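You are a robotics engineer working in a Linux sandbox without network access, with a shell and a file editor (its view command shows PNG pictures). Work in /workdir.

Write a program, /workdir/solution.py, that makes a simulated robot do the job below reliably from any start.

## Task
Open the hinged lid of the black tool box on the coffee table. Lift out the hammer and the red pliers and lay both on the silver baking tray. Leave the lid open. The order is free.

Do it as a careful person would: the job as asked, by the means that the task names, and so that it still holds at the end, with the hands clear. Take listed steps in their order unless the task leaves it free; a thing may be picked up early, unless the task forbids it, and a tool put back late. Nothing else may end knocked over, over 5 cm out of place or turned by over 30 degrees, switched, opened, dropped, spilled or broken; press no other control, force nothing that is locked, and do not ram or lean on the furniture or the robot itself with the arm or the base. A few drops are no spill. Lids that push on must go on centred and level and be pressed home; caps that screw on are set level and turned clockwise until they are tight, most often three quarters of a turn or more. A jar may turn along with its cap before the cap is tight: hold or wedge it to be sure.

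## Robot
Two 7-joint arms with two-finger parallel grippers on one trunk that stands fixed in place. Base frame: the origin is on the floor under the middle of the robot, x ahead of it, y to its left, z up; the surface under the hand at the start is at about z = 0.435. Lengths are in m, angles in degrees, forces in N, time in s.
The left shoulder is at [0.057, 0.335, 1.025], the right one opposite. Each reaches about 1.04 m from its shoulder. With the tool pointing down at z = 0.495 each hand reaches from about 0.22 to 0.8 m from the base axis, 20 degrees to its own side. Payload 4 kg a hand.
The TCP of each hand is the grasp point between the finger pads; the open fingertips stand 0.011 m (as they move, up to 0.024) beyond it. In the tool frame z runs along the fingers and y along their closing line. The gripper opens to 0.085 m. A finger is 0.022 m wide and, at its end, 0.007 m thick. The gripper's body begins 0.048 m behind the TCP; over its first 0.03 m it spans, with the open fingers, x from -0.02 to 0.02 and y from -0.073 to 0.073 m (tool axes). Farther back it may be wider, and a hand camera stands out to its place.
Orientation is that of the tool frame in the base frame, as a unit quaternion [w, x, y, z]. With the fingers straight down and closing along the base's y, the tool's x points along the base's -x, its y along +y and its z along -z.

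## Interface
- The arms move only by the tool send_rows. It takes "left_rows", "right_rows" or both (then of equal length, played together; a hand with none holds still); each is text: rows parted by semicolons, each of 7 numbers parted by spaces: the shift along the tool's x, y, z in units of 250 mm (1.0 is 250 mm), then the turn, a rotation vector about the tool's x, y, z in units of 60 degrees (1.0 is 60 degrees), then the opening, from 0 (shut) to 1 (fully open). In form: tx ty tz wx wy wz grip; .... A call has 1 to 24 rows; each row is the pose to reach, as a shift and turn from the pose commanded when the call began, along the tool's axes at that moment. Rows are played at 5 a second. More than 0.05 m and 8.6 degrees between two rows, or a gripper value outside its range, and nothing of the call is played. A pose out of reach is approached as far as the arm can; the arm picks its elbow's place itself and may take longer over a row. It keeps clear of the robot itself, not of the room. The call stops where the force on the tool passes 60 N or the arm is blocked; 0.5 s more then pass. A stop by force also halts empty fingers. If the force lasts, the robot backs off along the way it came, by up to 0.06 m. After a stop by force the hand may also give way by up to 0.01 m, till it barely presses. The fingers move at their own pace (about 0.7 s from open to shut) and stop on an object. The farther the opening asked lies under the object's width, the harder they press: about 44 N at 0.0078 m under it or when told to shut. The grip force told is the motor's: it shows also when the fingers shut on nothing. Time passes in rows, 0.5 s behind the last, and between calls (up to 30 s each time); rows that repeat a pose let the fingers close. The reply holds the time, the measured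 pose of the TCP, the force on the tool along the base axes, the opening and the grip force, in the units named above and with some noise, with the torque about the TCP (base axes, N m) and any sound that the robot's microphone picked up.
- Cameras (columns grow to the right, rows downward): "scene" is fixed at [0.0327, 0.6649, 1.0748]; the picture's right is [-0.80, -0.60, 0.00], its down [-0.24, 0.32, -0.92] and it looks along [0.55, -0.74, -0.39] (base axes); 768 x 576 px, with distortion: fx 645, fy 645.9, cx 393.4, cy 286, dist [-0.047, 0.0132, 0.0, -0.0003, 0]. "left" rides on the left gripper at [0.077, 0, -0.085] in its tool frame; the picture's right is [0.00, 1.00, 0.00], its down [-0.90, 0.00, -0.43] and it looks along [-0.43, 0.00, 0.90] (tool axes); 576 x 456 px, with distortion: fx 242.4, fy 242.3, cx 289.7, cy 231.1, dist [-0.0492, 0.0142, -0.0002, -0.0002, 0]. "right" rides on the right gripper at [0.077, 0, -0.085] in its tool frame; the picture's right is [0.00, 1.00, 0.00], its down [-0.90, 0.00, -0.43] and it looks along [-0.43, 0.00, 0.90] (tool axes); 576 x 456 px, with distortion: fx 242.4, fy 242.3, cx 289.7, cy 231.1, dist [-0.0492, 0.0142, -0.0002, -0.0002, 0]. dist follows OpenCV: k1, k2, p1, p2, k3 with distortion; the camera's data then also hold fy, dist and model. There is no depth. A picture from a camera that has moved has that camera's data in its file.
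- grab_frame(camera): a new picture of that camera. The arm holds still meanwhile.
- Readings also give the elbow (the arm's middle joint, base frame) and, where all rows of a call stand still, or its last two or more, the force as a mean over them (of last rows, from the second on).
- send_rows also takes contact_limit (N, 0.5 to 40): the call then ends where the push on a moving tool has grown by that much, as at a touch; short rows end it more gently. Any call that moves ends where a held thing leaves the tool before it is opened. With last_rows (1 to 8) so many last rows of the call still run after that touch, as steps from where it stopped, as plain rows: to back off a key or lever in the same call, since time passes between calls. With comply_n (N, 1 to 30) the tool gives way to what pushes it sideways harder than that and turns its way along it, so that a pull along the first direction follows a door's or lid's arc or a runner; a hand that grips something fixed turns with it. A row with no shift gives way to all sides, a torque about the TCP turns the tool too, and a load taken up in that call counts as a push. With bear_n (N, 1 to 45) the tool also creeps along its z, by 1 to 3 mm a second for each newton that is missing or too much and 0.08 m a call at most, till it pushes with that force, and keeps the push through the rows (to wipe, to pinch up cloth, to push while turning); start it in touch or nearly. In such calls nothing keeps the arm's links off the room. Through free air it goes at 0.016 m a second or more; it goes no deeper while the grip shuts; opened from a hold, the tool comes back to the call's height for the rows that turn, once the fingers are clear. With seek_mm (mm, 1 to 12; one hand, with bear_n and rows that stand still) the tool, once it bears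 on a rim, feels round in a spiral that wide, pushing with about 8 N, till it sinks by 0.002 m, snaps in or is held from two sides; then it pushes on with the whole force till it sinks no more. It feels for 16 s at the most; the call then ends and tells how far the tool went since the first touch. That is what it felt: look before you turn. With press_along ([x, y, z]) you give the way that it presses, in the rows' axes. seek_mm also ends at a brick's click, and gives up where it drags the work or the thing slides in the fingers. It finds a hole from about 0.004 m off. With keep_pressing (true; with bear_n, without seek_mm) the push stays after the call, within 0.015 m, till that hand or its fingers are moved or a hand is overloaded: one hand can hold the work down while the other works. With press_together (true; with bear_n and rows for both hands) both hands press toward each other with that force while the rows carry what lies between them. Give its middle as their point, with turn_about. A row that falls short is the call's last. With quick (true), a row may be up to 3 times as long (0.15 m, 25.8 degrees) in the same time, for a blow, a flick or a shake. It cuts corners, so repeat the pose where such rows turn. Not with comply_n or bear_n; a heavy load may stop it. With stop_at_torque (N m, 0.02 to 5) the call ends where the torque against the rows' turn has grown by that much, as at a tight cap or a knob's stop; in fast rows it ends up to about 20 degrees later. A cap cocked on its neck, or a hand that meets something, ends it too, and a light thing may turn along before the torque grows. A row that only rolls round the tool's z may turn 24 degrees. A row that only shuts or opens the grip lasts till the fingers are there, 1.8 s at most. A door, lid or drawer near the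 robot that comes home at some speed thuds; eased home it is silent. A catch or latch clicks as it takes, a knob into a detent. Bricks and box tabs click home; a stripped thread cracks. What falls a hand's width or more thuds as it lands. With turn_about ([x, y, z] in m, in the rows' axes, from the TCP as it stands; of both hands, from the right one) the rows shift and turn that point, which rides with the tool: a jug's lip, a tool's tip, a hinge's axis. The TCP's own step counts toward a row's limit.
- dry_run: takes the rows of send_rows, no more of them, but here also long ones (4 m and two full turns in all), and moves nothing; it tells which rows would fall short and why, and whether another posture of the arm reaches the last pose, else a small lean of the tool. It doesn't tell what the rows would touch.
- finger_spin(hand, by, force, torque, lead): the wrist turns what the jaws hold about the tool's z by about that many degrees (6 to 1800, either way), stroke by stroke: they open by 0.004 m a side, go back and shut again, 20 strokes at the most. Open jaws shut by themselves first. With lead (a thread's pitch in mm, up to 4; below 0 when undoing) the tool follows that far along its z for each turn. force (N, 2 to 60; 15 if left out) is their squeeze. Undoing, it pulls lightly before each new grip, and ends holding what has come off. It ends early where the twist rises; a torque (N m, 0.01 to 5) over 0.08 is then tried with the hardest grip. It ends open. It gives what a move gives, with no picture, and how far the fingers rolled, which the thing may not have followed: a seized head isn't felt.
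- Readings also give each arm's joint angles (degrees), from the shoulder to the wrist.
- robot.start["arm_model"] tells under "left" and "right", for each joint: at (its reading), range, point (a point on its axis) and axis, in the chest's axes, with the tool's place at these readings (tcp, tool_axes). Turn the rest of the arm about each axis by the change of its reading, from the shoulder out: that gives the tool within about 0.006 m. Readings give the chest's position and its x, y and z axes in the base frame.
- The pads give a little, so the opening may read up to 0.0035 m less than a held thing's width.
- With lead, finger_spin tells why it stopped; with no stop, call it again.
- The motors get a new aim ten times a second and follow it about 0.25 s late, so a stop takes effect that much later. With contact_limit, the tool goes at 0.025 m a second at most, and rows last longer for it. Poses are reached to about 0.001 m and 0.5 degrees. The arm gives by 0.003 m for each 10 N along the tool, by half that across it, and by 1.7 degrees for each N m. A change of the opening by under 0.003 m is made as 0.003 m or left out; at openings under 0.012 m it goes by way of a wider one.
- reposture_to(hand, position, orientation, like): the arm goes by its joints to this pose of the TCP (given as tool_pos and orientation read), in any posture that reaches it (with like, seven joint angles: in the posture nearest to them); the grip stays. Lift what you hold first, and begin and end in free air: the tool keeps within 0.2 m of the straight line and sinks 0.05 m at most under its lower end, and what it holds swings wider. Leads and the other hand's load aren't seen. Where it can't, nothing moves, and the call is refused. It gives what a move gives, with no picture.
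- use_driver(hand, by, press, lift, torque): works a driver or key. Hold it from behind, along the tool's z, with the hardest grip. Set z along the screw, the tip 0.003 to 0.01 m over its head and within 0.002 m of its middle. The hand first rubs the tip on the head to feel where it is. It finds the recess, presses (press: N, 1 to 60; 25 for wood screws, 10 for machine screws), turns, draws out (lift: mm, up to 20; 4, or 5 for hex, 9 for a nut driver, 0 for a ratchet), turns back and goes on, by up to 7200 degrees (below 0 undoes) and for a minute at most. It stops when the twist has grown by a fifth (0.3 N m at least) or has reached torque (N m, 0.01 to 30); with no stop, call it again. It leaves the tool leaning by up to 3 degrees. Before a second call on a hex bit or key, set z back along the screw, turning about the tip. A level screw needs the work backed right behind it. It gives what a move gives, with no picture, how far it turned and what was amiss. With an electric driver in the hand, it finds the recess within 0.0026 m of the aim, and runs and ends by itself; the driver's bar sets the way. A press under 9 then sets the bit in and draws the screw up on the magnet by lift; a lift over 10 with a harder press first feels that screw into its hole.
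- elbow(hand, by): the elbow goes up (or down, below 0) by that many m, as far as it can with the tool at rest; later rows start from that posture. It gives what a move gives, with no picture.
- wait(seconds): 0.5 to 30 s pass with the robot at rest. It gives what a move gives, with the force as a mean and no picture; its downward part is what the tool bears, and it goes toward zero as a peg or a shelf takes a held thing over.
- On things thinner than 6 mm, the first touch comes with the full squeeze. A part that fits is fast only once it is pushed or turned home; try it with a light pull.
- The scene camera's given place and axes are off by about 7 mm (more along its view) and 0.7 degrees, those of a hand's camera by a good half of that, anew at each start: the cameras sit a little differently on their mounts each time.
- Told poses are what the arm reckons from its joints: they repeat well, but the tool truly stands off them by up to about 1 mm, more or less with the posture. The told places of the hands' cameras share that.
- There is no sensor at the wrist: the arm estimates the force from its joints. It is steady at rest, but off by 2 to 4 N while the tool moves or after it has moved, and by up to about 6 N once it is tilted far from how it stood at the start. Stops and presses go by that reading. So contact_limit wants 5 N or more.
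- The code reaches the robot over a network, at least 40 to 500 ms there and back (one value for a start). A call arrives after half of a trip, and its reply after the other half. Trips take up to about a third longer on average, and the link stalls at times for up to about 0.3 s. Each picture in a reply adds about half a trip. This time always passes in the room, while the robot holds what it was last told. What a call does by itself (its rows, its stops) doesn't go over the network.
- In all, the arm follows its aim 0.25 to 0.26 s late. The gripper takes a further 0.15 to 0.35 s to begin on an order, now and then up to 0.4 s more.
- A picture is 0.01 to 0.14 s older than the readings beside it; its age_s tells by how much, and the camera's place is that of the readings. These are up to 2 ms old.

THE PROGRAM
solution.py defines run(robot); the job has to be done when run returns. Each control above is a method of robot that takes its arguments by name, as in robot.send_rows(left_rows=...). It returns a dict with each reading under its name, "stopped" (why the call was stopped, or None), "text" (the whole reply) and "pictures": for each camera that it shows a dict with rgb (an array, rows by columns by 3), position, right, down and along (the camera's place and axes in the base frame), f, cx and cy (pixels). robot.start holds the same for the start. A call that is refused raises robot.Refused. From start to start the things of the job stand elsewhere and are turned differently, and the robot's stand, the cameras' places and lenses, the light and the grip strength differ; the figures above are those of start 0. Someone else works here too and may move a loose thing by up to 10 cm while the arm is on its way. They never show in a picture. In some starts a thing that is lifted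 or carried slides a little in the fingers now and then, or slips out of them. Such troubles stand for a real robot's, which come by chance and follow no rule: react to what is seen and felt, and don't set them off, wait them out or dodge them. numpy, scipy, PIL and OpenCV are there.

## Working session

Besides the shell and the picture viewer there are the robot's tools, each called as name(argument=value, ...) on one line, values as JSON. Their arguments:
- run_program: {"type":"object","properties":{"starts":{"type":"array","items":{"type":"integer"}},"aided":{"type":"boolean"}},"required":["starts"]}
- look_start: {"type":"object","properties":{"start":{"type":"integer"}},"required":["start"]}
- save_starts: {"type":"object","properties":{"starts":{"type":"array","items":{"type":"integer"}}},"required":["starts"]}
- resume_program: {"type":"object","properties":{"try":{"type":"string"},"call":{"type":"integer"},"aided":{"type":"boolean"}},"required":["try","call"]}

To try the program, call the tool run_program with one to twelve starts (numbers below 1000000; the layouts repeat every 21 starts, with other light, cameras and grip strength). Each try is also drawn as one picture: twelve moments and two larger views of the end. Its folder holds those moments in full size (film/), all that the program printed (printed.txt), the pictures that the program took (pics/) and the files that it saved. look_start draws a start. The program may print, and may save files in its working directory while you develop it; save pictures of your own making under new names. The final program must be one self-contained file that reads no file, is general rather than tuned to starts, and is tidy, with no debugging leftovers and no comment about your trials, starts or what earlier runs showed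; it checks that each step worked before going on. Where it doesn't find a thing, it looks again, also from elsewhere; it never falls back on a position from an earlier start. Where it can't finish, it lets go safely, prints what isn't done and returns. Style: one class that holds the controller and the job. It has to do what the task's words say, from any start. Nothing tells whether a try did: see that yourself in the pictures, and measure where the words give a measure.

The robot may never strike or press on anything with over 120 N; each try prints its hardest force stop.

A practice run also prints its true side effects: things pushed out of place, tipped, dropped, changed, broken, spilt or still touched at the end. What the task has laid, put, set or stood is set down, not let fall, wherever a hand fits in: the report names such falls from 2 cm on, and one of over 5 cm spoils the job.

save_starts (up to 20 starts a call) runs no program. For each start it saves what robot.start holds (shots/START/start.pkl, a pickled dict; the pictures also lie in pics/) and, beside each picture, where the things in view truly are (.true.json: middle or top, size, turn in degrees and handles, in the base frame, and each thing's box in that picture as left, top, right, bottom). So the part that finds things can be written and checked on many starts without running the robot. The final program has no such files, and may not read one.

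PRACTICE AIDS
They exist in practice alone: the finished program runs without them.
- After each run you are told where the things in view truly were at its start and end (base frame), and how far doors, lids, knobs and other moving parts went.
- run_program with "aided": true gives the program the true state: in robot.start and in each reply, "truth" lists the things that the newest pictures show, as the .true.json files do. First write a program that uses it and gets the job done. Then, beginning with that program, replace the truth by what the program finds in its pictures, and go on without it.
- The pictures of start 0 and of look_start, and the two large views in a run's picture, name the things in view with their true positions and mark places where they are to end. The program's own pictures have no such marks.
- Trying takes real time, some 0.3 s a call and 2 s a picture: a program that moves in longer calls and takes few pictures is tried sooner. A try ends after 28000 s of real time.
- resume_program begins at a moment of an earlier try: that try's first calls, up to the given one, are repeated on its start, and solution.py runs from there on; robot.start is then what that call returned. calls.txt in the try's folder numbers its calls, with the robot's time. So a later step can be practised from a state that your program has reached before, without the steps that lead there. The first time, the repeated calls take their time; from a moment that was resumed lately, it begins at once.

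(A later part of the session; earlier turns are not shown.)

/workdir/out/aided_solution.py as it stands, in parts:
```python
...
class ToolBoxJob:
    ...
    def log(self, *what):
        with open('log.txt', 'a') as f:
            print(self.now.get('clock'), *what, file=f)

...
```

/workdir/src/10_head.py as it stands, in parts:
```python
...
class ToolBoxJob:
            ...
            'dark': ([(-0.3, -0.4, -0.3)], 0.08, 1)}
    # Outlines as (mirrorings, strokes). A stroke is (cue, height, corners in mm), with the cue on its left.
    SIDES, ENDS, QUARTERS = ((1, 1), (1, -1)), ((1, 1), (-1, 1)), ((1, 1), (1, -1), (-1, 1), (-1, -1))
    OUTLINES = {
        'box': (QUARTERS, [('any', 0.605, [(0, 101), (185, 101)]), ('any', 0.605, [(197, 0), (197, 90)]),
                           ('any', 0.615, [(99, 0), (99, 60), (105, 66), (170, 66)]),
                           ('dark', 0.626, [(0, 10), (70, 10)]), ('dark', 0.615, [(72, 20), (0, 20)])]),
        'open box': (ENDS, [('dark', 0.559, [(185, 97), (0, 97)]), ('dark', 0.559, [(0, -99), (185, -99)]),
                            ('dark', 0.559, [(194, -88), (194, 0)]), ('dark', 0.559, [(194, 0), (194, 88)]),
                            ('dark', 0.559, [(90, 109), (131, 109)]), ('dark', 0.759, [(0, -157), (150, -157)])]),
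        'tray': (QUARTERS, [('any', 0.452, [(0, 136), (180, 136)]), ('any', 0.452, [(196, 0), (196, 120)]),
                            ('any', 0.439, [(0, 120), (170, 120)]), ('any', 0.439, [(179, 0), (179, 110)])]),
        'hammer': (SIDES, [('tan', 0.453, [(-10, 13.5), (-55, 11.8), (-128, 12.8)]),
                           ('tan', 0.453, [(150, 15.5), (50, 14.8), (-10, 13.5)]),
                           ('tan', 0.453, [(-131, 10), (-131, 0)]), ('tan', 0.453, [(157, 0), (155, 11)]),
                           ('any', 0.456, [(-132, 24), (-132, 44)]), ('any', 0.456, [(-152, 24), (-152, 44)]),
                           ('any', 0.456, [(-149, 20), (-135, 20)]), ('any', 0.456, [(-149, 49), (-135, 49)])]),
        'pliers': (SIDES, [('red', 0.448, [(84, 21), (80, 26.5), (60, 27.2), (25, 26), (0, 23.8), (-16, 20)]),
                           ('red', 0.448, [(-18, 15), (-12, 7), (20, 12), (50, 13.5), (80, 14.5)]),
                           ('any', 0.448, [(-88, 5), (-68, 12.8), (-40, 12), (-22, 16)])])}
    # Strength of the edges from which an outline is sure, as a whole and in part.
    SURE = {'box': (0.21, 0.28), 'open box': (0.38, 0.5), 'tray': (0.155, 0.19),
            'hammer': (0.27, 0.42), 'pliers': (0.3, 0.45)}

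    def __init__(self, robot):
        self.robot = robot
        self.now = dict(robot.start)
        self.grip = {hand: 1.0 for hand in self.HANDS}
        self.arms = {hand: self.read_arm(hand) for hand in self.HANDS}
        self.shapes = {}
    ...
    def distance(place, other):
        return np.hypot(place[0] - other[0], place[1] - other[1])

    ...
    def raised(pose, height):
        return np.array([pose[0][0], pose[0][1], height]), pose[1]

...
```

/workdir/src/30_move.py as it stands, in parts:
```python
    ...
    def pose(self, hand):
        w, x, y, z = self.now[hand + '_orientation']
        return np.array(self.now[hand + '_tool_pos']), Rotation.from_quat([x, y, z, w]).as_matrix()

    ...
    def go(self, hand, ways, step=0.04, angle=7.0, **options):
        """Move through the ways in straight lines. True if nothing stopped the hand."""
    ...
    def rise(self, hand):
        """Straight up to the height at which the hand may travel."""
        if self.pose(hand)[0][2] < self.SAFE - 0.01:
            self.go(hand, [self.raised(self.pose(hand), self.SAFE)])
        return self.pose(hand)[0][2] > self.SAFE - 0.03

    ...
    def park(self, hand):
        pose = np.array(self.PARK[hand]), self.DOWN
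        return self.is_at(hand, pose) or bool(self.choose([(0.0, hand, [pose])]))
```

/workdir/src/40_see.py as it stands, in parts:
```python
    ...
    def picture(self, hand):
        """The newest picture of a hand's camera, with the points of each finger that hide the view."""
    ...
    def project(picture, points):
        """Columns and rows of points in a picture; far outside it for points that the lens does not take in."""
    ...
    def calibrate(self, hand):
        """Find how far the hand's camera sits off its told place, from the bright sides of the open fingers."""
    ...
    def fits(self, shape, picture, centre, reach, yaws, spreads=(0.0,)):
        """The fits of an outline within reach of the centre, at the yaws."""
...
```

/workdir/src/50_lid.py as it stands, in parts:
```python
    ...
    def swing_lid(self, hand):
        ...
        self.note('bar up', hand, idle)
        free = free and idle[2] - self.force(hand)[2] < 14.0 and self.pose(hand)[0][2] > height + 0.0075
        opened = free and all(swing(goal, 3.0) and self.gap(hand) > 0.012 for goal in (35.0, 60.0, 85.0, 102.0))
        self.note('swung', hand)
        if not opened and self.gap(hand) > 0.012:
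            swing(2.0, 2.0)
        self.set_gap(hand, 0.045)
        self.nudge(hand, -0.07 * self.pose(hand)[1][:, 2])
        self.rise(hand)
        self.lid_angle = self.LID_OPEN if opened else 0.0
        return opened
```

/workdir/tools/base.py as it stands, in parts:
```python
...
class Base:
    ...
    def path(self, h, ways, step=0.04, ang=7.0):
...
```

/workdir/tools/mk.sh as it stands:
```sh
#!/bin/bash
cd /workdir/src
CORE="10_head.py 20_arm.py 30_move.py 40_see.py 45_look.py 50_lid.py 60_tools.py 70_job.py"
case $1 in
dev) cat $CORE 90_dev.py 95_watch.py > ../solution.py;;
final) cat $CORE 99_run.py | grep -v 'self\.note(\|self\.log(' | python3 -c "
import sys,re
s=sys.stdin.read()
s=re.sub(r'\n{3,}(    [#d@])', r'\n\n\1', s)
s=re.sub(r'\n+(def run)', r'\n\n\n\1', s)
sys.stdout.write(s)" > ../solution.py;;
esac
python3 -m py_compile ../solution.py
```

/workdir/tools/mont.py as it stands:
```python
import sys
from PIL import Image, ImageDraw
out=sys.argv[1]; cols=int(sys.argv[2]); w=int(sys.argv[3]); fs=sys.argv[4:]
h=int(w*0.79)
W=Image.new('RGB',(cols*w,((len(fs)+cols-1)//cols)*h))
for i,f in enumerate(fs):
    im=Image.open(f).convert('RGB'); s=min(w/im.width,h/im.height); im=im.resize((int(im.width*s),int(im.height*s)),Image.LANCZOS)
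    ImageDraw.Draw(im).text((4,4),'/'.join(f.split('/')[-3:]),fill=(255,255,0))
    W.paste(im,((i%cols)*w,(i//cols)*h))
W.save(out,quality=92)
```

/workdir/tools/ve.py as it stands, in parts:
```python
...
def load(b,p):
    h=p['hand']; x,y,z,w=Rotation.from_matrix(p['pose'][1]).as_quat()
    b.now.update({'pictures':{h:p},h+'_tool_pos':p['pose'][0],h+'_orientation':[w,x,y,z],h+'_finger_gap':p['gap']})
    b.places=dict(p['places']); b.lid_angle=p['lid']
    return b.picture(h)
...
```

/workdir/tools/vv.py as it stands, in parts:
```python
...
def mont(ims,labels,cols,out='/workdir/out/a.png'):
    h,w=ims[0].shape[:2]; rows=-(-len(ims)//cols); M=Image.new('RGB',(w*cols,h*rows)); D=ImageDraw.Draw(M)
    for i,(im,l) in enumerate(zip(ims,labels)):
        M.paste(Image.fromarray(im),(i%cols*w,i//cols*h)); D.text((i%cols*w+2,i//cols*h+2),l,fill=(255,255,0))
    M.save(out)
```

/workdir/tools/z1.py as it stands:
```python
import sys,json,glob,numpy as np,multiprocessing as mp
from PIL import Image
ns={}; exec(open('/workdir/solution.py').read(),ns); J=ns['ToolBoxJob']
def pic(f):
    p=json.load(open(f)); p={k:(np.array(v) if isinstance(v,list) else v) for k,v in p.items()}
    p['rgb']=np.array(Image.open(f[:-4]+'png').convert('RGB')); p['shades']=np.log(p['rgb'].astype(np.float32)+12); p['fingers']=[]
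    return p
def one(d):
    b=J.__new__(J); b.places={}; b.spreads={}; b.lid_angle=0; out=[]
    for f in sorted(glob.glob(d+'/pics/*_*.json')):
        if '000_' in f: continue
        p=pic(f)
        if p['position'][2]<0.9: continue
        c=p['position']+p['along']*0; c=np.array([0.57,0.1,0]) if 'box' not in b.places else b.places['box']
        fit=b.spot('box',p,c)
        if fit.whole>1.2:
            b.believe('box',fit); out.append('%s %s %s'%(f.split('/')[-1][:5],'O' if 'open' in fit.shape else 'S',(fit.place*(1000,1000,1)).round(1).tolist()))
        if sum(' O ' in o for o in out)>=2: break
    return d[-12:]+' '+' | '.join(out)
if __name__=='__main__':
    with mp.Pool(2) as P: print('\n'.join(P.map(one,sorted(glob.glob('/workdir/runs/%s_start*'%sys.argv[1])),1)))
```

View /workdir/out/a.png

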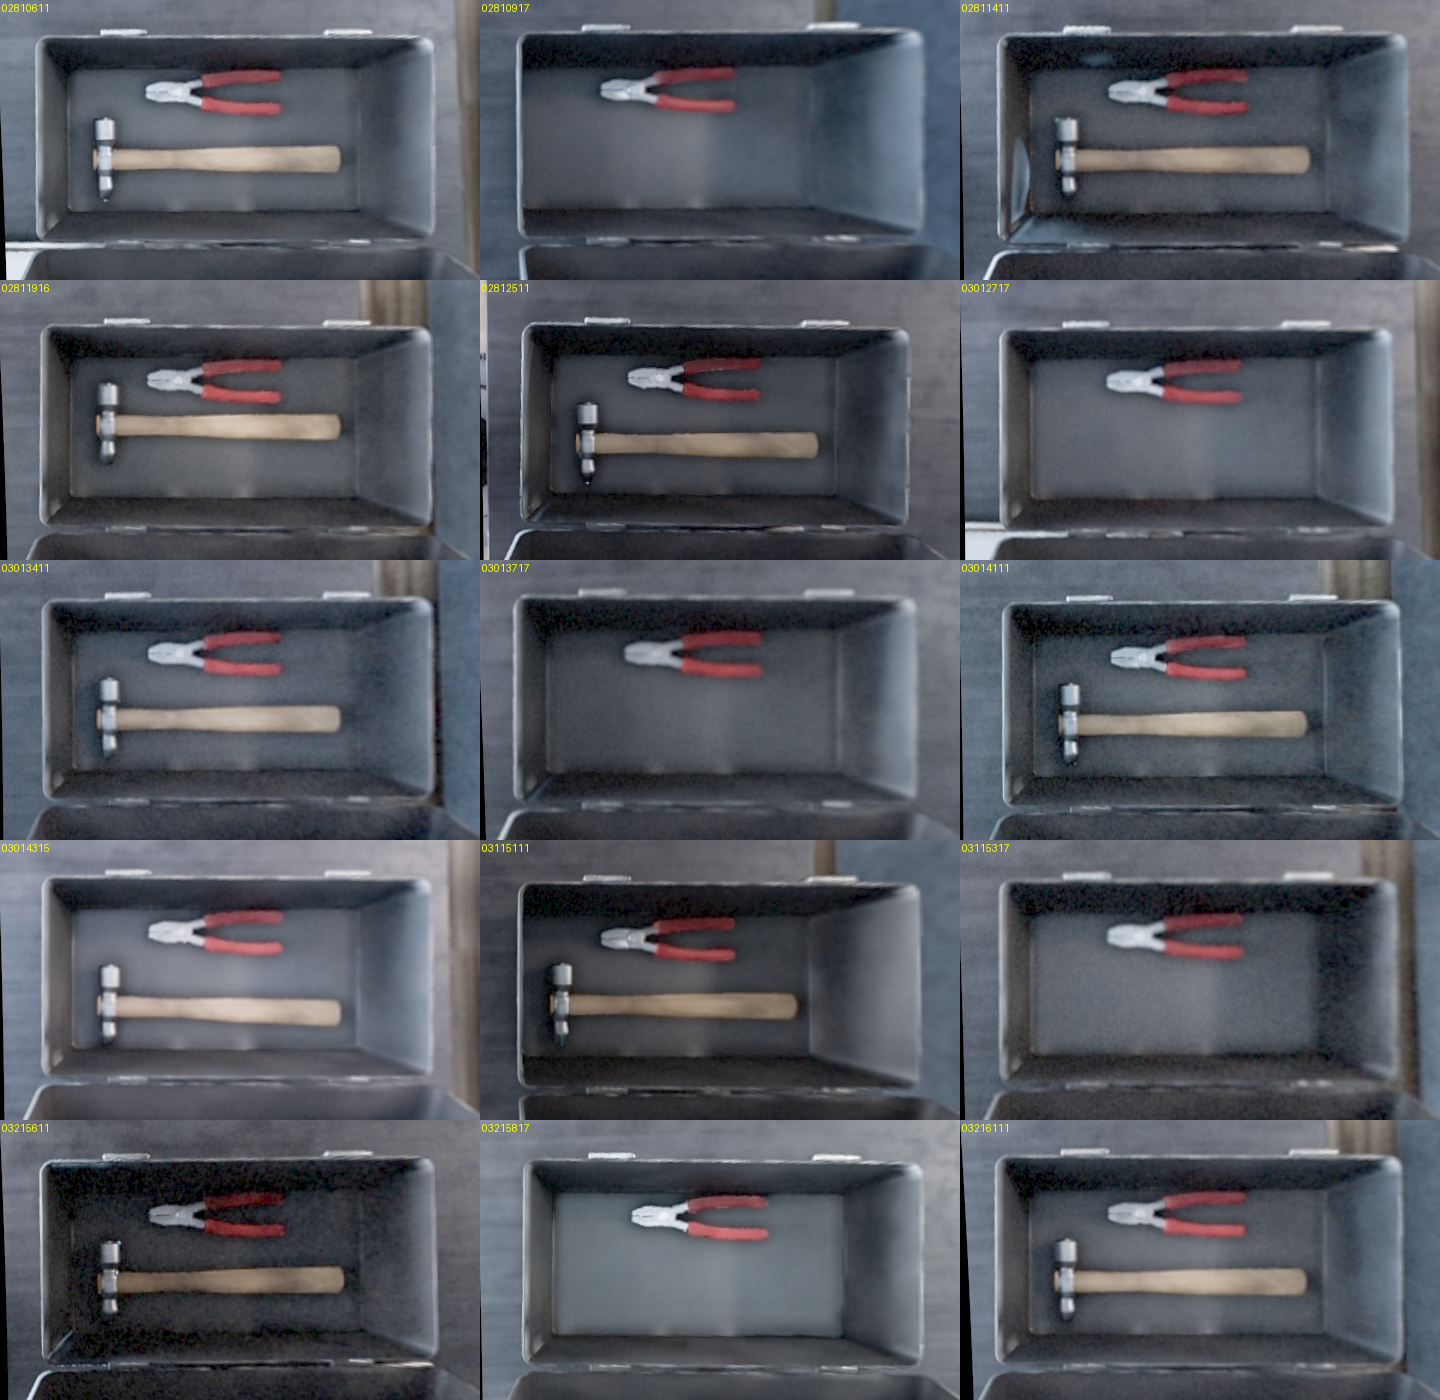

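```bash
cd /workdir/tools; cat > z5.py <<'E'
import sys; sys.path.insert(0,'/workdir/tools')
from z1 import *
import pickle
D=pickle.load(open('/workdir/out/openbox.pkl','rb'))
for n,pl in(('167/pics/077_right',(0.426,0.061,-1)),('167/pics/081_right',(0.426,0.061,-1)),('177/pics/078_right',(0.488,0.111,1)),('171/pics/084_left',(0.573,0.107,-2)),('172/pics/082_left',(0.697,0.056,-1))):
    try: p=pic('/workdir/runs/033_start%s.json'%n); p['T']={'box':np.array(pl)}; p['name']=n; D.append(p)
    except Exception as e: print(n,e)
base=J.OUTLINES['open box'][1]
L=[('dark',0.559,[(87,102),(87,108)]),('dark',0.559,[(134,108),(134,102)])]
L2=[('dark',0.559,[(88,103),(88,107)]),('dark',0.559,[(133,107),(133,103)])]
A=[('any',0.559,[(198,-85),(198,85)])]
V={'base':base,'L':base+L,'L2':base+L2,'A':base+A,'LA':base+L+A,'LA-':base[:2]+base[4:]+L+A,'LA1':base[:2]+[('dark',0.559,[(194,-88),(194,88)])]+base[4:]+L+A}
def one(a):
    i,v=a; p=dict(D[i]); J.OUTLINES['open box']=(J.ENDS,V[v])
    if 'shades' not in p:
        p['shades']=np.log(p['rgb'].astype(np.float32)+12); p['fingers']=[]
        if 'eye error' in p: p['position']=p['position']+p['pose'][1]@p['eye error']
    T=p['T']['box']; b=J.__new__(J); b.places={'box':T}; b.lid_angle=0
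    F=b.fits('open box',p,T+(0.003,0.002,0),0.12,T[2]+0.7+np.arange(-10,11,2))
    best=max(F,key=lambda f:f.whole); near=[f for f in F if b.distance(f.place,T)<0.013]; far=[f for f in F if b.distance(f.place,T)>=0.016]
    w=max([f.whole for f in near],default=0)
    return (best.place[0]-T[0])*1000,(best.place[1]-T[1])*1000,w,w-max([f.whole for f in far],default=0),max([f.part for f in near],default=0)
if __name__=='__main__':
    with mp.Pool(2) as P:
        for v in V:
            R=np.array(P.map(one,[(i,v) for i in range(len(D))]))
            print(v,'dx rms %.1f max %.1f dy rms %.1f'%(np.sqrt((R[:,0]**2).mean()),np.abs(R[:,0]).max(),np.sqrt((R[:,1]**2).mean())),'whole',np.percentile(R[:,2],[0,5,50]).round(2),'margin',np.percentile(R[:,3],[0,5,25,50]).round(2),'part',np.percentile(R[:,4],[0,50]).round(2),R[-5:,0].round(),R[-5:,2].round(2),flush=True)
E
time python3 z5.py; ls ../runs/033_start171/pics ../runs/033_start172/pics | grep png | head -40 | tr '\n' ' '
```

```text
171/pics/084_left [Errno 2] No such file or directory: '/workdir/runs/033_start171/pics/084_left.json'
172/pics/082_left [Errno 2] No such file or directory: '/workdir/runs/033_start172/pics/082_left.json'
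base dx rms 9.5 max 35.6 dy rms 2.8 whole [0.   0.59 1.7 ] margin [-1.35 -0.24  0.3   0.52] part [0.   1.46] [ -0.  -1. -32. -33.  -3.] [1.83 1.79 1.15 1.18 1.28]
L dx rms 8.1 max 36.1 dy rms 2.8 whole [0.16 0.5  1.61] margin [-0.92 -0.12  0.36  0.61] part [0.47 1.42] [ -1.  -1. -32.   1.  -3.] [1.74 1.7  1.   1.11 1.18]
L2 dx rms 8.5 max 36.1 dy rms 2.8 whole [0.   0.45 1.62] margin [-1.19 -0.19  0.38  0.62] part [0.   1.41] [ -0.  -1. -32.   1.  -4.] [1.75 1.72 1.   1.13 1.17]
A dx rms 8.2 max 37.0 dy rms 2.8 whole [0.   0.42 1.46] margin [-0.68 -0.29  0.36  0.57] part [0.   1.35] [-0. -1.  1.  1. -3.] [1.62 1.59 1.15 1.08 1.12]
LA dx rms 7.1 max 35.2 dy rms 2.8 whole [0.   0.35 1.41] margin [-0.56 -0.21  0.43  0.63] part [0.   1.32] [-0. -1.  1.  1. -3.] [1.56 1.53 1.12 1.08 1.05]
LA- dx rms 6.3 max 34.5 dy rms 2.9 whole [0.3  0.44 1.45] margin [-0.26  0.13  0.34  0.52] part [0.64 1.32] [-1. -1.  1.  0. -5.] [1.5  1.51 1.45 1.44 0.9 ]
LA1 dx rms 6.8 max 35.0 dy rms 2.8 whole [0.   0.42 1.42] margin [-0.42 -0.01  0.4   0.6 ] part [0.  1.3] [-0. -1.  1.  1. -4.] [1.55 1.54 1.2  1.17 1.  ]
000_left.png 000_right.png 000_scene.png 005_right.png 012_left.png 022_right.png 033_left.png 056_left.png 065_right.png 086_left.png 090_left.png 096_left.png 101_left.png 109_left.png 122_left.png 126_left.png 132_left.png 136_left.png 151_left.png 157_left.png 161_left.png 171_left.png 177_left.png 181_left.png 189_left.png 201_left.png 205_left.png 210_left.png 214_left.png 000_left.png 000_right.png 000_scene.png 005_right.png 012_left.png 022_right.png 033_left.png 054_left.png 064_right.png 082_right.png 086_right.png 
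real	0m58.575s
user	1m51.001s
sys	0m4.414s
```

```bash
cd /workdir/tools; sed -i "s#171/pics/084_left#171/pics/086_left#; s#172/pics/082_left#172/pics/082_right#" z5.py; cat > z6.py <<'E'
from z5 import *
if __name__=='__main__':
    with mp.Pool(2) as P:
        R={v:np.array(P.map(one,[(i,v) for i in range(len(D))])) for v in('base','L','LA','LA1')}
    bad=[i for i in range(len(D)) if R['base'][i,2]<1.25 or R['LA'][i,3]<0.2 or i>=len(D)-5]
    for i in bad: print(D[i]['name'],D[i].get('hand'),D[i]['position'].round(2),(D[i].get('why') or [''])[1:3],' | '.join('%s %.0f %.2f %.2f'%(v,*R[v][i,[0,2,3]]) for v in R))
    from vv import mont,gam
    mont([gam(D[i]['rgb'][::2,::2] if D[i]['rgb'].shape[0]<500 else D[i]['rgb'][:456:2,:576:2],0.7) for i in bad[:20]],[D[i]['name'] for i in bad[:20]],5)
E
python3 z6.py
```

```text
02810711 right [0.47 0.07 0.96] ['survey', 'find'] base 1 1.24 0.38 | L 0 1.16 0.44 | LA 0 1.02 0.46 | LA1 0 0.96 0.39
02810917 right [0.47 0.05 0.93] ['survey', 'find'] base -4 1.07 0.31 | L -3 1.00 0.38 | LA -4 0.84 0.43 | LA1 -3 0.80 0.40
02811111 left [0.55 0.11 0.95] ['survey', 'find'] base 1 1.08 0.44 | L 1 1.00 0.48 | LA 0 0.79 0.47 | LA1 0 0.72 0.42
02811117 left [0.55 0.11 0.95] ['survey', 'find'] base 2 1.07 0.42 | L 2 1.00 0.48 | LA 1 0.79 0.48 | LA1 1 0.73 0.43
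02811211 left [0.47 0.16 0.95] ['survey', 'find'] base -13 0.64 -0.15 | L -13 0.50 -0.15 | LA -13 0.00 -0.56 | LA1 -13 0.28 -0.27
02811217 left [0.47 0.16 0.95] ['survey', 'find'] base -14 0.65 0.12 | L -14 0.50 0.04 | LA -15 0.00 -0.43 | LA1 -15 0.00 -0.42
02811411 right [0.37 0.11 0.95] ['survey', 'find'] base -2 1.10 0.45 | L -2 1.02 0.47 | LA -2 0.82 0.34 | LA1 -2 0.77 0.37
02811417 right [0.37 0.11 0.96] ['survey', 'find'] base -2 1.11 0.49 | L -2 1.04 0.55 | LA -2 0.84 0.60 | LA1 -2 0.80 0.56
02811911 left [0.6  0.16 0.95] ['survey', 'find'] base 4 1.26 0.16 | L 3 1.08 0.15 | LA 3 0.86 0.18 | LA1 3 0.87 0.17
02811916 left [0.6  0.16 0.95] ['survey', 'find'] base 4 1.20 0.12 | L 3 1.03 0.11 | LA 3 0.80 0.13 | LA1 3 0.81 0.12
02812511 right [0.33 0.06 0.95] ['survey', 'find'] base -35 0.56 -0.22 | L -36 0.44 -0.21 | LA -35 0.32 -0.34 | LA1 -35 0.31 -0.25
02812517 right [0.33 0.06 0.95] ['survey', 'find'] base -36 0.56 -0.10 | L -36 0.41 -0.11 | LA -35 0.30 -0.27 | LA1 -35 0.28 -0.24
02812611 right [0.31 0.06 0.95] ['survey', 'find'] base 0 1.16 0.66 | L -0 1.03 0.64 | LA -1 0.96 0.48 | LA1 -1 0.91 0.46
02812617 right [0.31 0.06 0.96] ['survey', 'find'] base 1 1.22 0.61 | L -1 1.11 0.62 | LA -1 1.07 0.65 | LA1 -1 1.03 0.63
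03012711 left [0.47 0.11 0.95] ['survey', 'find'] base -14 0.00 -1.23 | L -14 0.16 -0.87 | LA -14 0.25 -0.46 | LA1 -4 1.03 0.21
03012717 left [0.47 0.1  0.95] ['survey', 'find'] base -15 0.00 -1.33 | L -15 0.23 -0.92 | LA -4 0.94 0.14 | LA1 -4 1.07 0.22
03013111 left [0.58 0.05 0.95] ['survey', 'find'] base -17 0.00 -1.35 | L -7 1.37 0.17 | LA -6 1.22 0.47 | LA1 -6 1.29 0.52
03013811 left [0.52 0.11 0.95] ['survey', 'find'] base 3 0.68 0.13 | L 3 0.58 0.15 | LA 3 0.44 0.16 | LA1 3 0.41 0.15
03013817 left [0.52 0.11 0.95] ['survey', 'find'] base 3 0.73 0.16 | L 3 0.61 0.16 | LA 3 0.47 0.25 | LA1 4 0.43 0.15
03013911 left [0.62 0.15 0.95] ['survey', 'find'] base -4 1.06 0.22 | L -4 0.99 0.30 | LA -4 0.83 0.28 | LA1 -4 0.79 0.29
03013917 left [0.62 0.15 0.95] ['survey', 'find'] base -6 1.06 0.32 | L -5 0.98 0.33 | LA -5 0.83 0.33 | LA1 -5 0.78 0.31
03014311 left [0.48 0.16 0.95] ['survey', 'find'] base -15 1.13 -0.01 | L -15 0.93 -0.12 | LA -21 0.67 -0.08 | LA1 -21 0.72 -0.06
03014315 left [0.48 0.16 0.95] ['survey', 'find'] base -15 1.09 -0.01 | L -15 0.91 -0.02 | LA -13 0.67 0.11 | LA1 7 0.74 0.41
167/pics/077_right None [0.33 0.06 0.96] [] base -32 1.15 -0.14 | L -32 1.00 -0.11 | LA 1 1.12 0.16 | LA1 1 1.20 0.24
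167/pics/081_right None [0.33 0.06 0.96] [] base -33 1.18 -0.05 | L 1 1.11 0.04 | LA 1 1.08 0.14 | LA1 1 1.17 0.23
177/pics/078_right None [0.38 0.11 0.96] [] base -3 1.28 0.41 | L -3 1.18 0.46 | LA -3 1.05 0.59 | LA1 -4 1.00 0.53
171/pics/086_left None [0.48 0.11 0.95] [] base -9 0.55 0.25 | L -10 0.45 0.16 | LA -10 0.31 0.08 | LA1 -10 0.30 0.30
172/pics/082_right None [0.48 0.06 0.93] [] base -16 0.00 -1.14 | L -15 0.00 -0.86 | LA -3 0.97 0.34 | LA1 -3 1.11 0.44
```

View /workdir/out/a.png

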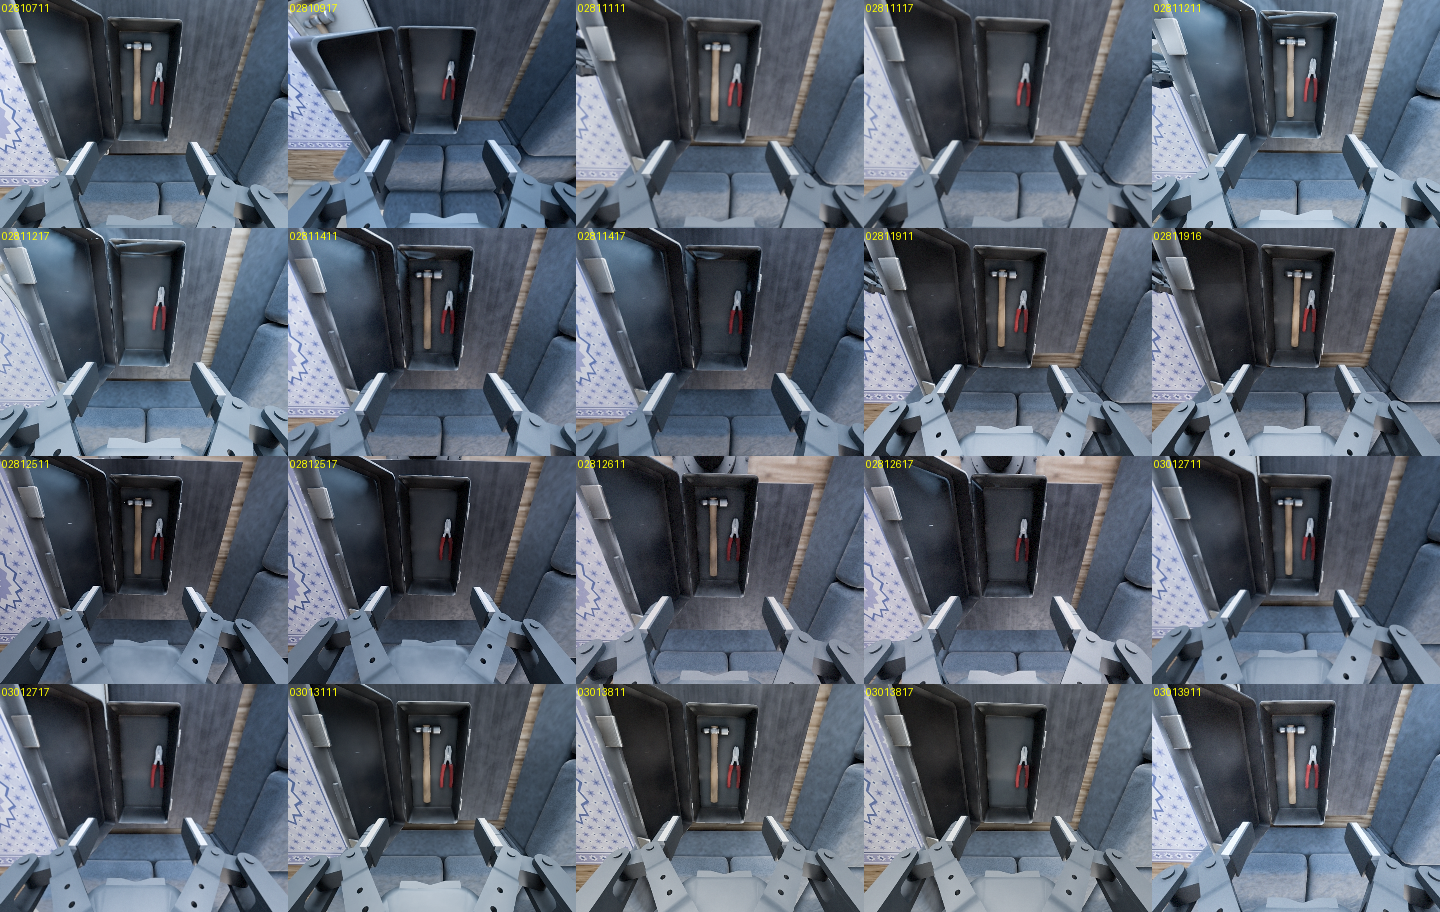

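```bash
cd /workdir/tools; cat > z7.py <<'E'
import sys; sys.path.insert(0,'/workdir/tools')
from z1 import *
import pickle
from scipy.spatial.transform import Rotation as Ro
def tool_pose(p):
    s=0.4322; c=np.sqrt(1-s*s); y=np.array(p['right']); x=-c*np.array(p['down'])-s*np.array(p['along']); z=np.cross(x,y)
    R=Ro.from_matrix(np.c_[x,y,z]).as_matrix(); return np.array(p['position'])-R@(0.077,0,-0.085),R
def calibrated(d,p,hand,cache={}):
    b=J.__new__(J)
    def state(q):
        pos,R=tool_pose(q); x,y,z,w=Ro.from_matrix(R).as_quat()
        b.now={'pictures':{hand:q},hand+'_orientation':[w,x,y,z],hand+'_tool_pos':pos,hand+'_finger_gap':0.0852}
    if (d,hand) not in cache:
        b.arms={hand:{'eye error':np.zeros(3)}}; state(pic(d+'/pics/000_%s.json'%hand)); b.calibrate(hand); cache[d,hand]=b.arms
    b.arms=cache[d,hand]; state(p); q=b.picture(hand); q['err']=b.arms[hand]['eye error']; return q
if __name__=='__main__':
    D=pickle.load(open('/workdir/out/openbox.pkl','rb')); E=[]
    for p in D:
        d='/workdir/runs/%s_start%s'%(p['name'][:3],p['name'][3:6]); q=calibrated(d,p,p['hand']); E.append(q)
        if 'eye error' in p and p['name'].endswith('11') and p['name'][5] in '05': print(p['name'],(1000*q['err']).round(1),(1000*p['eye error']).round(1))
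    ends={166:(.672,-.122),167:(.423,-.119),168:(.403,-.119),169:(.57,-.068),170:(.564,-.107),171:(.566,-.069),172:(.694,-.12),173:(.671,-.12),174:(.64,-.064),175:(.567,-.012),176:(.674,-.116),177:(.4845,-.064)}
    for s,(x,y) in ends.items():
        d='/workdir/runs/033_start%d'%s; T=np.array([x+0.005,y+0.176,-1.7]); n=0
        for f in sorted(glob.glob(d+'/pics/*.json')):
            if int(f.split('/')[-1][:3])<(110 if s==170 else 75): continue
            p=pic(f); c=J.project(p,np.array([*T[:2],0.5]))
            if p['position'][2]>0.9 and 250<c[0]<330 and 120<c[1]<220 and n<2:
                q=calibrated(d,p,f[:-5].split('_')[-1]); q['T']={'box':T}; q['name']='033%d%s'%(s,f.split('/')[-1][:3]); E.append(q); n+=1
    pickle.dump(E,open('/workdir/out/openbox2.pkl','wb')); print(len(E))
E
python3 z7.py; python3 - <<'E'
s=open('z5.py').read()
a=s.index("D=pickle"); b=s.index("base=J")
s=s[:a]+"D=pickle.load(open('/workdir/out/openbox2.pkl','rb'))\n"+s[b:]
s=s.replace(",R[-5:,0].round(),R[-5:,2].round(2)",",[D[i]['name'] for i in np.argsort(R[:,3])[:3]]")
open('z5.py','w').write(s)
E
python3 z5.py
```

```text
03115011 [ 1.7 -0.3 -1.7] [ 2.  0. -3.]
03215511 [ 2.3  4.  -9. ] [  2.5   3.  -11.5]
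03216011 [1.7 1.  1.7] [1.5 1.  0.5]
03216511 [ 4. -2. -7.] [ 5.  -1.5 -8.5]
108
base dx rms 5.0 max 19.0 dy rms 1.8 whole [0.   1.26 1.72] margin [-1.51 -0.    0.44  0.59] part [0.   1.53] ['02811811', '03012711', '03014517']
L dx rms 3.9 max 19.1 dy rms 1.8 whole [1.13 1.32 1.65] margin [-0.23  0.34  0.56  0.68] part [1.19 1.48] ['02811816', '02811811', '03013711']
L2 dx rms 3.9 max 19.8 dy rms 1.8 whole [0.   1.33 1.67] margin [-1.35  0.35  0.56  0.69] part [0.   1.49] ['02811811', '02811816', '03013711']
A dx rms 2.8 max 8.0 dy rms 1.8 whole [1.17 1.28 1.5 ] margin [0.27 0.39 0.51 0.64] part [1.2 1.4] ['02811816', '02811811', '03013717']
LA dx rms 2.8 max 7.8 dy rms 1.8 whole [1.15 1.25 1.47] margin [0.34 0.47 0.62 0.74] part [1.18 1.37] ['02811816', '02811811', '03216517']
LA- dx rms 2.8 max 7.8 dy rms 1.8 whole [1.24 1.36 1.51] margin [0.33 0.47 0.55 0.61] part [1.26 1.41] ['02812511', '02812517', '03215711']
LA1 dx rms 2.8 max 7.8 dy rms 1.8 whole [1.22 1.3  1.47] margin [0.4  0.49 0.61 0.7 ] part [1.23 1.37] ['02811816', '02811811', '03216517']
```

```bash
cd /workdir; python3 - <<'E'
def rep(p,*pairs):
    s=open(p).read()
    for a,b in pairs:
        assert s.count(a)==1,(p,a)
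        s=s.replace(a,b)
    open(p,'w').write(s)
rep('src/10_head.py',
("""                            ('dark', 0.559, [(194, -88), (194, 0)]), ('dark', 0.559, [(194, 0), (194, 88)]),
""","""                            ('dark', 0.559, [(194, -88), (194, 88)]), ('any', 0.559, [(198, -85), (198, 85)]),
                            ('dark', 0.559, [(87, 102), (87, 108)]), ('dark', 0.559, [(134, 108), (134, 102)]),
"""),("'open box': (0.38, 0.5)","'open box': (0.33, 0.45)"))
rep('src/50_lid.py',
("""        self.rise(hand)
        self.lid_angle = self.LID_OPEN if opened else 0.0
        return opened
""","""        self.lid_angle = self.LID_OPEN if opened else 0.0
        if opened:
            # The hand now lies level, so it needs more height than usual to turn clear of the lid.
            self.go(hand, [self.raised(self.pose(hand), self.PARK[hand][2])])
            self.park(hand)
        self.rise(hand)
        return opened
"""))
E
tools/mk.sh final; cd tools; cat > z8.py <<'E'
from z7 import *
def one(a):
    f,T=a; d=f.split('/pics')[0]; p=calibrated(d,pic(f),f[:-5].split('_')[-1]); b=J.__new__(J); b.places={'box':T}; b.lid_angle=0
    return [max(x.whole for x in F) for F in(b.fits('box',p,T,0.32,range(-90,90,2)),b.fits('open box',p,T,0.12,T[2]+np.arange(-60,61,2)))]
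def opn(i):
    p=O[i]; T=p['T']['box']; b=J.__new__(J); b.places={'box':T}; b.lid_angle=0
    return [max(x.whole for x in F) for F in(b.fits('box',p,T,0.32,range(-90,90,2)),b.fits('open box',p,T,0.12,T[2]+np.arange(-60,61,2)))]
O=pickle.load(open('/workdir/out/openbox2.pkl','rb'))
if __name__=='__main__':
    from layouts import L
    A=[]
    for d in sorted(glob.glob('/workdir/runs/03[0-4]_start*')):
        T=np.array([*L[int(d[-3:])%21]['tool box lid']['centre'][:2],0.]); 
        for f in sorted(glob.glob(d+'/pics/*.json')):
            n=f.split('/')[-1][:3]
            if 'true' in f or not 8<int(n)<57: continue
            p=pic(f); c=J.project(p,np.array([*T[:2],0.5]))
            if p['position'][2]>0.9 and 250<c[0]<330 and 120<c[1]<220: A.append((f,T))
    with mp.Pool(2) as P:
        R=np.array(P.map(one,A)); print('shut pictures',len(R),'shut score',np.percentile(R[:,0],[0,5,50]).round(2),'open score',np.percentile(R[:,1],[50,95,100]).round(2))
        R=np.array(P.map(opn,range(len(O)))); print('open pictures',len(R),'open score',np.percentile(R[:,1],[0,5,50]).round(2),'shut score',np.percentile(R[:,0],[50,95,100]).round(2))
E
time python3 z8.py
```

```text
shut pictures 84 shut score [1.41 1.48 1.75] open score [0.27 0.36 0.4 ]
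open pictures 108 open score [1.37 1.5  1.69] shut score [0.52 0.69 0.8 ]
real	3m32.852s
user	6m39.331s
sys	0m4.890s
```

```bash
cd /workdir; tools/mk.sh final; cp solution.py out/final_v2.py; md5sum solution.py; diff out/final_v1.py solution.py
```

```text
eeaca05bd3370de5c3e364ea90cf0c83  solution.py
71c71,72
<                             ('dark', 0.559, [(194, -88), (194, 0)]), ('dark', 0.559, [(194, 0), (194, 88)]),
---
>                             ('dark', 0.559, [(194, -88), (194, 88)]), ('any', 0.559, [(198, -85), (198, 85)]),
>                             ('dark', 0.559, [(87, 102), (87, 108)]), ('dark', 0.559, [(134, 108), (134, 102)]),
84c85
<     SURE = {'box': (0.21, 0.28), 'open box': (0.38, 0.5), 'tray': (0.155, 0.19),
---
>     SURE = {'box': (0.21, 0.28), 'open box': (0.33, 0.45), 'tray': (0.155, 0.19),
808d808
<         self.rise(hand)
809a810,814
>         if opened:
>             # The hand now lies level, so it needs more height than usual to turn clear of the lid.
>             self.go(hand, [self.raised(self.pose(hand), self.PARK[hand][2])])
>             self.park(hand)
>         self.rise(hand)
```

run_program(starts=[178,179,180,181,182,183,184,185,186,187,188,189], aided=false)

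```text
start 178: the program ran to its end; ended at 426 s after 161 calls; force stops 0; side effects: none; picture: runs/040_start178/film.png
truly, at the start (base frame, m): tool box lid middle [0.433, 0.061, 0.602], turned to -0.0 degrees (shut 0.0, open 105.0); baking tray middle [0.421, -0.227, 0.444], turned -1.0 degrees
truly, at the end (base frame, m): tool box lid middle [0.43, -0.114, 0.652], turned to 105.0 degrees (shut 0.0, open 105.0); hammer middle [0.418, -0.268, 0.455], turned 179.0 degrees; baking tray middle [0.421, -0.227, 0.444], turned -1.0 degrees; pliers middle [0.459, -0.189, 0.447], turned -179.0 degrees
truly, parts that move: tool box lid turns from 0 (shut) to 105 (open) degrees: -0 at the start, -0 to 105 on the way, 105 at the end
Done.

start 179: the program ran to its end; ended at 610 s after 192 calls; force stops 0; side effects: none; picture: runs/040_start179/film.png
truly, at the start (base frame, m): tool box lid middle [0.57, 0.161, 0.602], turned to -0.0 degrees (shut 0.0, open 105.0); baking tray middle [0.525, -0.232, 0.444], turned 177.0 degrees
truly, at the end (base frame, m): tool box lid middle [0.567, -0.019, 0.652], turned to 105.0 degrees (shut 0.0, open 105.0); hammer middle [0.525, -0.2, 0.455], turned 176.0 degrees; baking tray middle [0.525, -0.232, 0.444], turned 177.0 degrees; pliers middle [0.514, -0.267, 0.447], turned -159.0 degrees
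truly, parts that move: tool box lid turns from 0 (shut) to 105 (open) degrees: -0 at the start, -0 to 105 on the way, 105 at the end
Done.

start 180: the program ran to its end; ended at 640 s after 194 calls; force stops 0; side effects: none; picture: runs/040_start180/film.png
truly, at the start (base frame, m): tool box lid middle [0.613, 0.111, 0.602], turned to -0.0 degrees (shut 0.0, open 105.0); baking tray middle [0.639, -0.204, 0.444], turned -177.0 degrees
truly, at the end (base frame, m): tool box lid middle [0.609, -0.069, 0.652], turned to 105.0 degrees (shut 0.0, open 105.0); hammer middle [0.63, -0.248, 0.455], turned -177.0 degrees; baking tray middle [0.639, -0.204, 0.444], turned -177.0 degrees; pliers middle [0.589, -0.139, 0.447], turned -160.0 degrees
truly, parts that move: tool box lid turns from 0 (shut) to 105 (open) degrees: -0 at the start, -0 to 105 on the way, 105 at the end
Done.

start 181: the program ran to its end; ended at 534 s after 190 calls; force stops 0; side effects: none; picture: runs/040_start181/film.png
truly, at the start (base frame, m): tool box lid middle [0.718, 0.161, 0.602], turned to -0.0 degrees (shut 0.0, open 105.0); baking tray middle [0.617, -0.183, 0.444], turned 177.0 degrees
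truly, at the end (base frame, m): tool box lid middle [0.721, -0.023, 0.652], turned to 105.0 degrees (shut 0.0, open 105.0); hammer middle [0.608, -0.216, 0.455], turned 177.0 degrees; baking tray middle [0.617, -0.183, 0.444], turned 177.0 degrees; pliers middle [0.541, -0.128, 0.447], turned 174.0 degrees
truly, parts that move: tool box lid turns from 0 (shut) to 105 (open) degrees: -0 at the start, -0 to 105 on the way, 105 at the end
Done.

start 182: the program ran to its end; ended at 507 s after 173 calls; force stops 0; side effects: none; picture: runs/040_start182/film.png
truly, at the start (base frame, m): tool box lid middle [0.696, 0.161, 0.602], turned to -0.0 degrees (shut 0.0, open 105.0); baking tray middle [0.676, -0.155, 0.444], turned -176.0 degrees
truly, at the end (base frame, m): tool box lid middle [0.694, -0.015, 0.652], turned to 105.0 degrees (shut 0.0, open 105.0); hammer middle [0.681, -0.186, 0.455], turned -176.0 degrees; baking tray middle [0.676, -0.155, 0.444], turned -176.0 degrees; pliers middle [0.675, -0.103, 0.447], turned -175.0 degrees
truly, parts that move: tool box lid turns from 0 (shut) to 105 (open) degrees: -0 at the start, -0 to 105 on the way, 105 at the end
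Done.

start 183: the program ran to its end; ended at 507 s after 173 calls; force stops 0; side effects: none; picture: runs/040_start183/film.png
truly, at the start (base frame, m): tool box lid middle [0.706, 0.161, 0.602], turned to -0.0 degrees (shut 0.0, open 105.0); baking tray middle [0.662, -0.143, 0.444], turned -173.0 degrees
truly, at the end (base frame, m): tool box lid middle [0.705, -0.019, 0.652], turned to 105.0 degrees (shut 0.0, open 105.0); hammer middle [0.667, -0.17, 0.455], turned -174.0 degrees; baking tray middle [0.662, -0.143, 0.444], turned -173.0 degrees; pliers middle [0.658, -0.089, 0.447], turned -171.0 degrees
truly, parts that move: tool box lid turns from 0 (shut) to 105 (open) degrees: -0 at the start, -0 to 105 on the way, 105 at the end
Done.

start 184: the program ran to its end; ended at 426 s after 165 calls; force stops 0; side effects: none; picture: runs/040_start184/film.png
truly, at the start (base frame, m): tool box lid middle [0.52, 0.073, 0.602], turned to -0.0 degrees (shut 0.0, open 105.0); baking tray middle [0.52, -0.238, 0.444], turned -180.0 degrees
truly, at the end (base frame, m): tool box lid middle [0.514, -0.104, 0.652], turned to 105.0 degrees (shut 0.0, open 105.0); hammer middle [0.512, -0.281, 0.455], turned -180.0 degrees; baking tray middle [0.52, -0.238, 0.444], turned 180.0 degrees; pliers middle [0.483, -0.184, 0.447], turned -179.0 degrees
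truly, parts that move: tool box lid turns from 0 (shut) to 105 (open) degrees: -0 at the start, -0 to 105 on the way, 105 at the end
Done.

start 185: the program ran to its end; ended at 494 s after 173 calls; force stops 0; side effects: none; picture: runs/040_start185/film.png
truly, at the start (base frame, m): tool box lid middle [0.581, 0.161, 0.602], turned to -0.0 degrees (shut 0.0, open 105.0); baking tray middle [0.604, -0.167, 0.444], turned 166.0 degrees
truly, at the end (base frame, m): tool box lid middle [0.578, -0.016, 0.652], turned to 105.0 degrees (shut 0.0, open 105.0); hammer middle [0.592, -0.214, 0.455], turned 166.0 degrees; baking tray middle [0.604, -0.167, 0.444], turned 166.0 degrees; pliers middle [0.651, -0.128, 0.447], turned 166.0 degrees
truly, parts that move: tool box lid turns from 0 (shut) to 105 (open) degrees: -0 at the start, -0 to 105 on the way, 105 at the end
Done.

start 186: the program ran to its end; ended at 578 s after 175 calls; force stops 0; side effects: none; picture: runs/040_start186/film.png
truly, at the start (base frame, m): tool box lid middle [0.652, 0.111, 0.602], turned to -0.0 degrees (shut 0.0, open 105.0); baking tray middle [0.638, -0.194, 0.444], turned -164.0 degrees
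truly, at the end (base frame, m): tool box lid middle [0.654, -0.072, 0.652], turned to 105.0 degrees (shut 0.0, open 105.0); hammer middle [0.65, -0.237, 0.455], turned -164.0 degrees; baking tray middle [0.638, -0.194, 0.444], turned -164.0 degrees; pliers middle [0.628, -0.154, 0.447], turned -161.0 degrees
truly, parts that move: tool box lid turns from 0 (shut) to 105 (open) degrees: -0 at the start, -0 to 105 on the way, 105 at the end
Done.

start 187: the program ran to its end; ended at 583 s after 216 calls; force stops 0; side effects: none; picture: runs/040_start187/film.png
truly, at the start (base frame, m): tool box lid middle [0.674, 0.061, 0.602], turned to -0.0 degrees (shut 0.0, open 105.0); baking tray middle [0.657, -0.27, 0.444], turned -12.0 degrees
truly, at the end (base frame, m): tool box lid middle [0.672, -0.114, 0.652], turned to 105.0 degrees (shut 0.0, open 105.0); hammer middle [0.638, -0.311, 0.455], turned 167.0 degrees; baking tray middle [0.657, -0.27, 0.444], turned -12.0 degrees; pliers middle [0.695, -0.221, 0.447], turned 172.0 degrees
truly, parts that move: tool box lid turns from 0 (shut) to 105 (open) degrees: -0 at the start, -0 to 105 on the way, 105 at the end
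Done.

start 188: the program ran to its end; ended at 420 s after 167 calls; force stops 0; side effects: none; picture: runs/040_start188/film.png
truly, at the start (base frame, m): tool box lid middle [0.424, 0.061, 0.602], turned to -0.0 degrees (shut 0.0, open 105.0); baking tray middle [0.402, -0.23, 0.444], turned 7.0 degrees
truly, at the end (base frame, m): tool box lid middle [0.421, -0.114, 0.652], turned to 105.0 degrees (shut 0.0, open 105.0); hammer middle [0.401, -0.273, 0.455], turned -172.0 degrees; baking tray middle [0.402, -0.23, 0.444], turned 7.0 degrees; pliers middle [0.362, -0.198, 0.447], turned -172.0 degrees
truly, parts that move: tool box lid turns from 0 (shut) to 105 (open) degrees: -0 at the start, -0 to 105 on the way, 105 at the end
Done.

start 189: the program ran to its end; ended at 456 s after 165 calls; force stops 0; side effects: none; picture: runs/040_start189/film.png
truly, at the start (base frame, m): tool box lid middle [0.406, 0.061, 0.602], turned to -0.0 degrees (shut 0.0, open 105.0); baking tray middle [0.59, -0.287, 0.444], turned -3.0 degrees
truly, at the end (base frame, m): tool box lid middle [0.4, -0.122, 0.652], turned to 105.0 degrees (shut 0.0, open 105.0); hammer middle [0.583, -0.333, 0.455], turned 177.0 degrees; baking tray middle [0.59, -0.287, 0.444], turned -3.0 degrees; pliers middle [0.621, -0.225, 0.447], turned -165.0 degrees
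truly, parts that move: tool box lid turns from 0 (shut) to 105 (open) degrees: -0 at the start, -0 to 105 on the way, 105 at the end
Done.
```

```bash
cd /workdir; md5sum solution.py out/final_v2.py; for s in $(seq 178 189); do echo $s $(ls runs/040_start$s/pics/*.png | wc -l); done | tr '\n' ';'; python3 tools/mont.py out/m.jpg 6 300 $(ls runs/040_start179/pics/*.png | tail -n +10)
```

```text
eeaca05bd3370de5c3e364ea90cf0c83  solution.py
eeaca05bd3370de5c3e364ea90cf0c83  out/final_v2.py
178 26;179 29;180 29;181 29;182 26;183 26;184 26;185 26;186 26;187 32;188 26;189 26;
```

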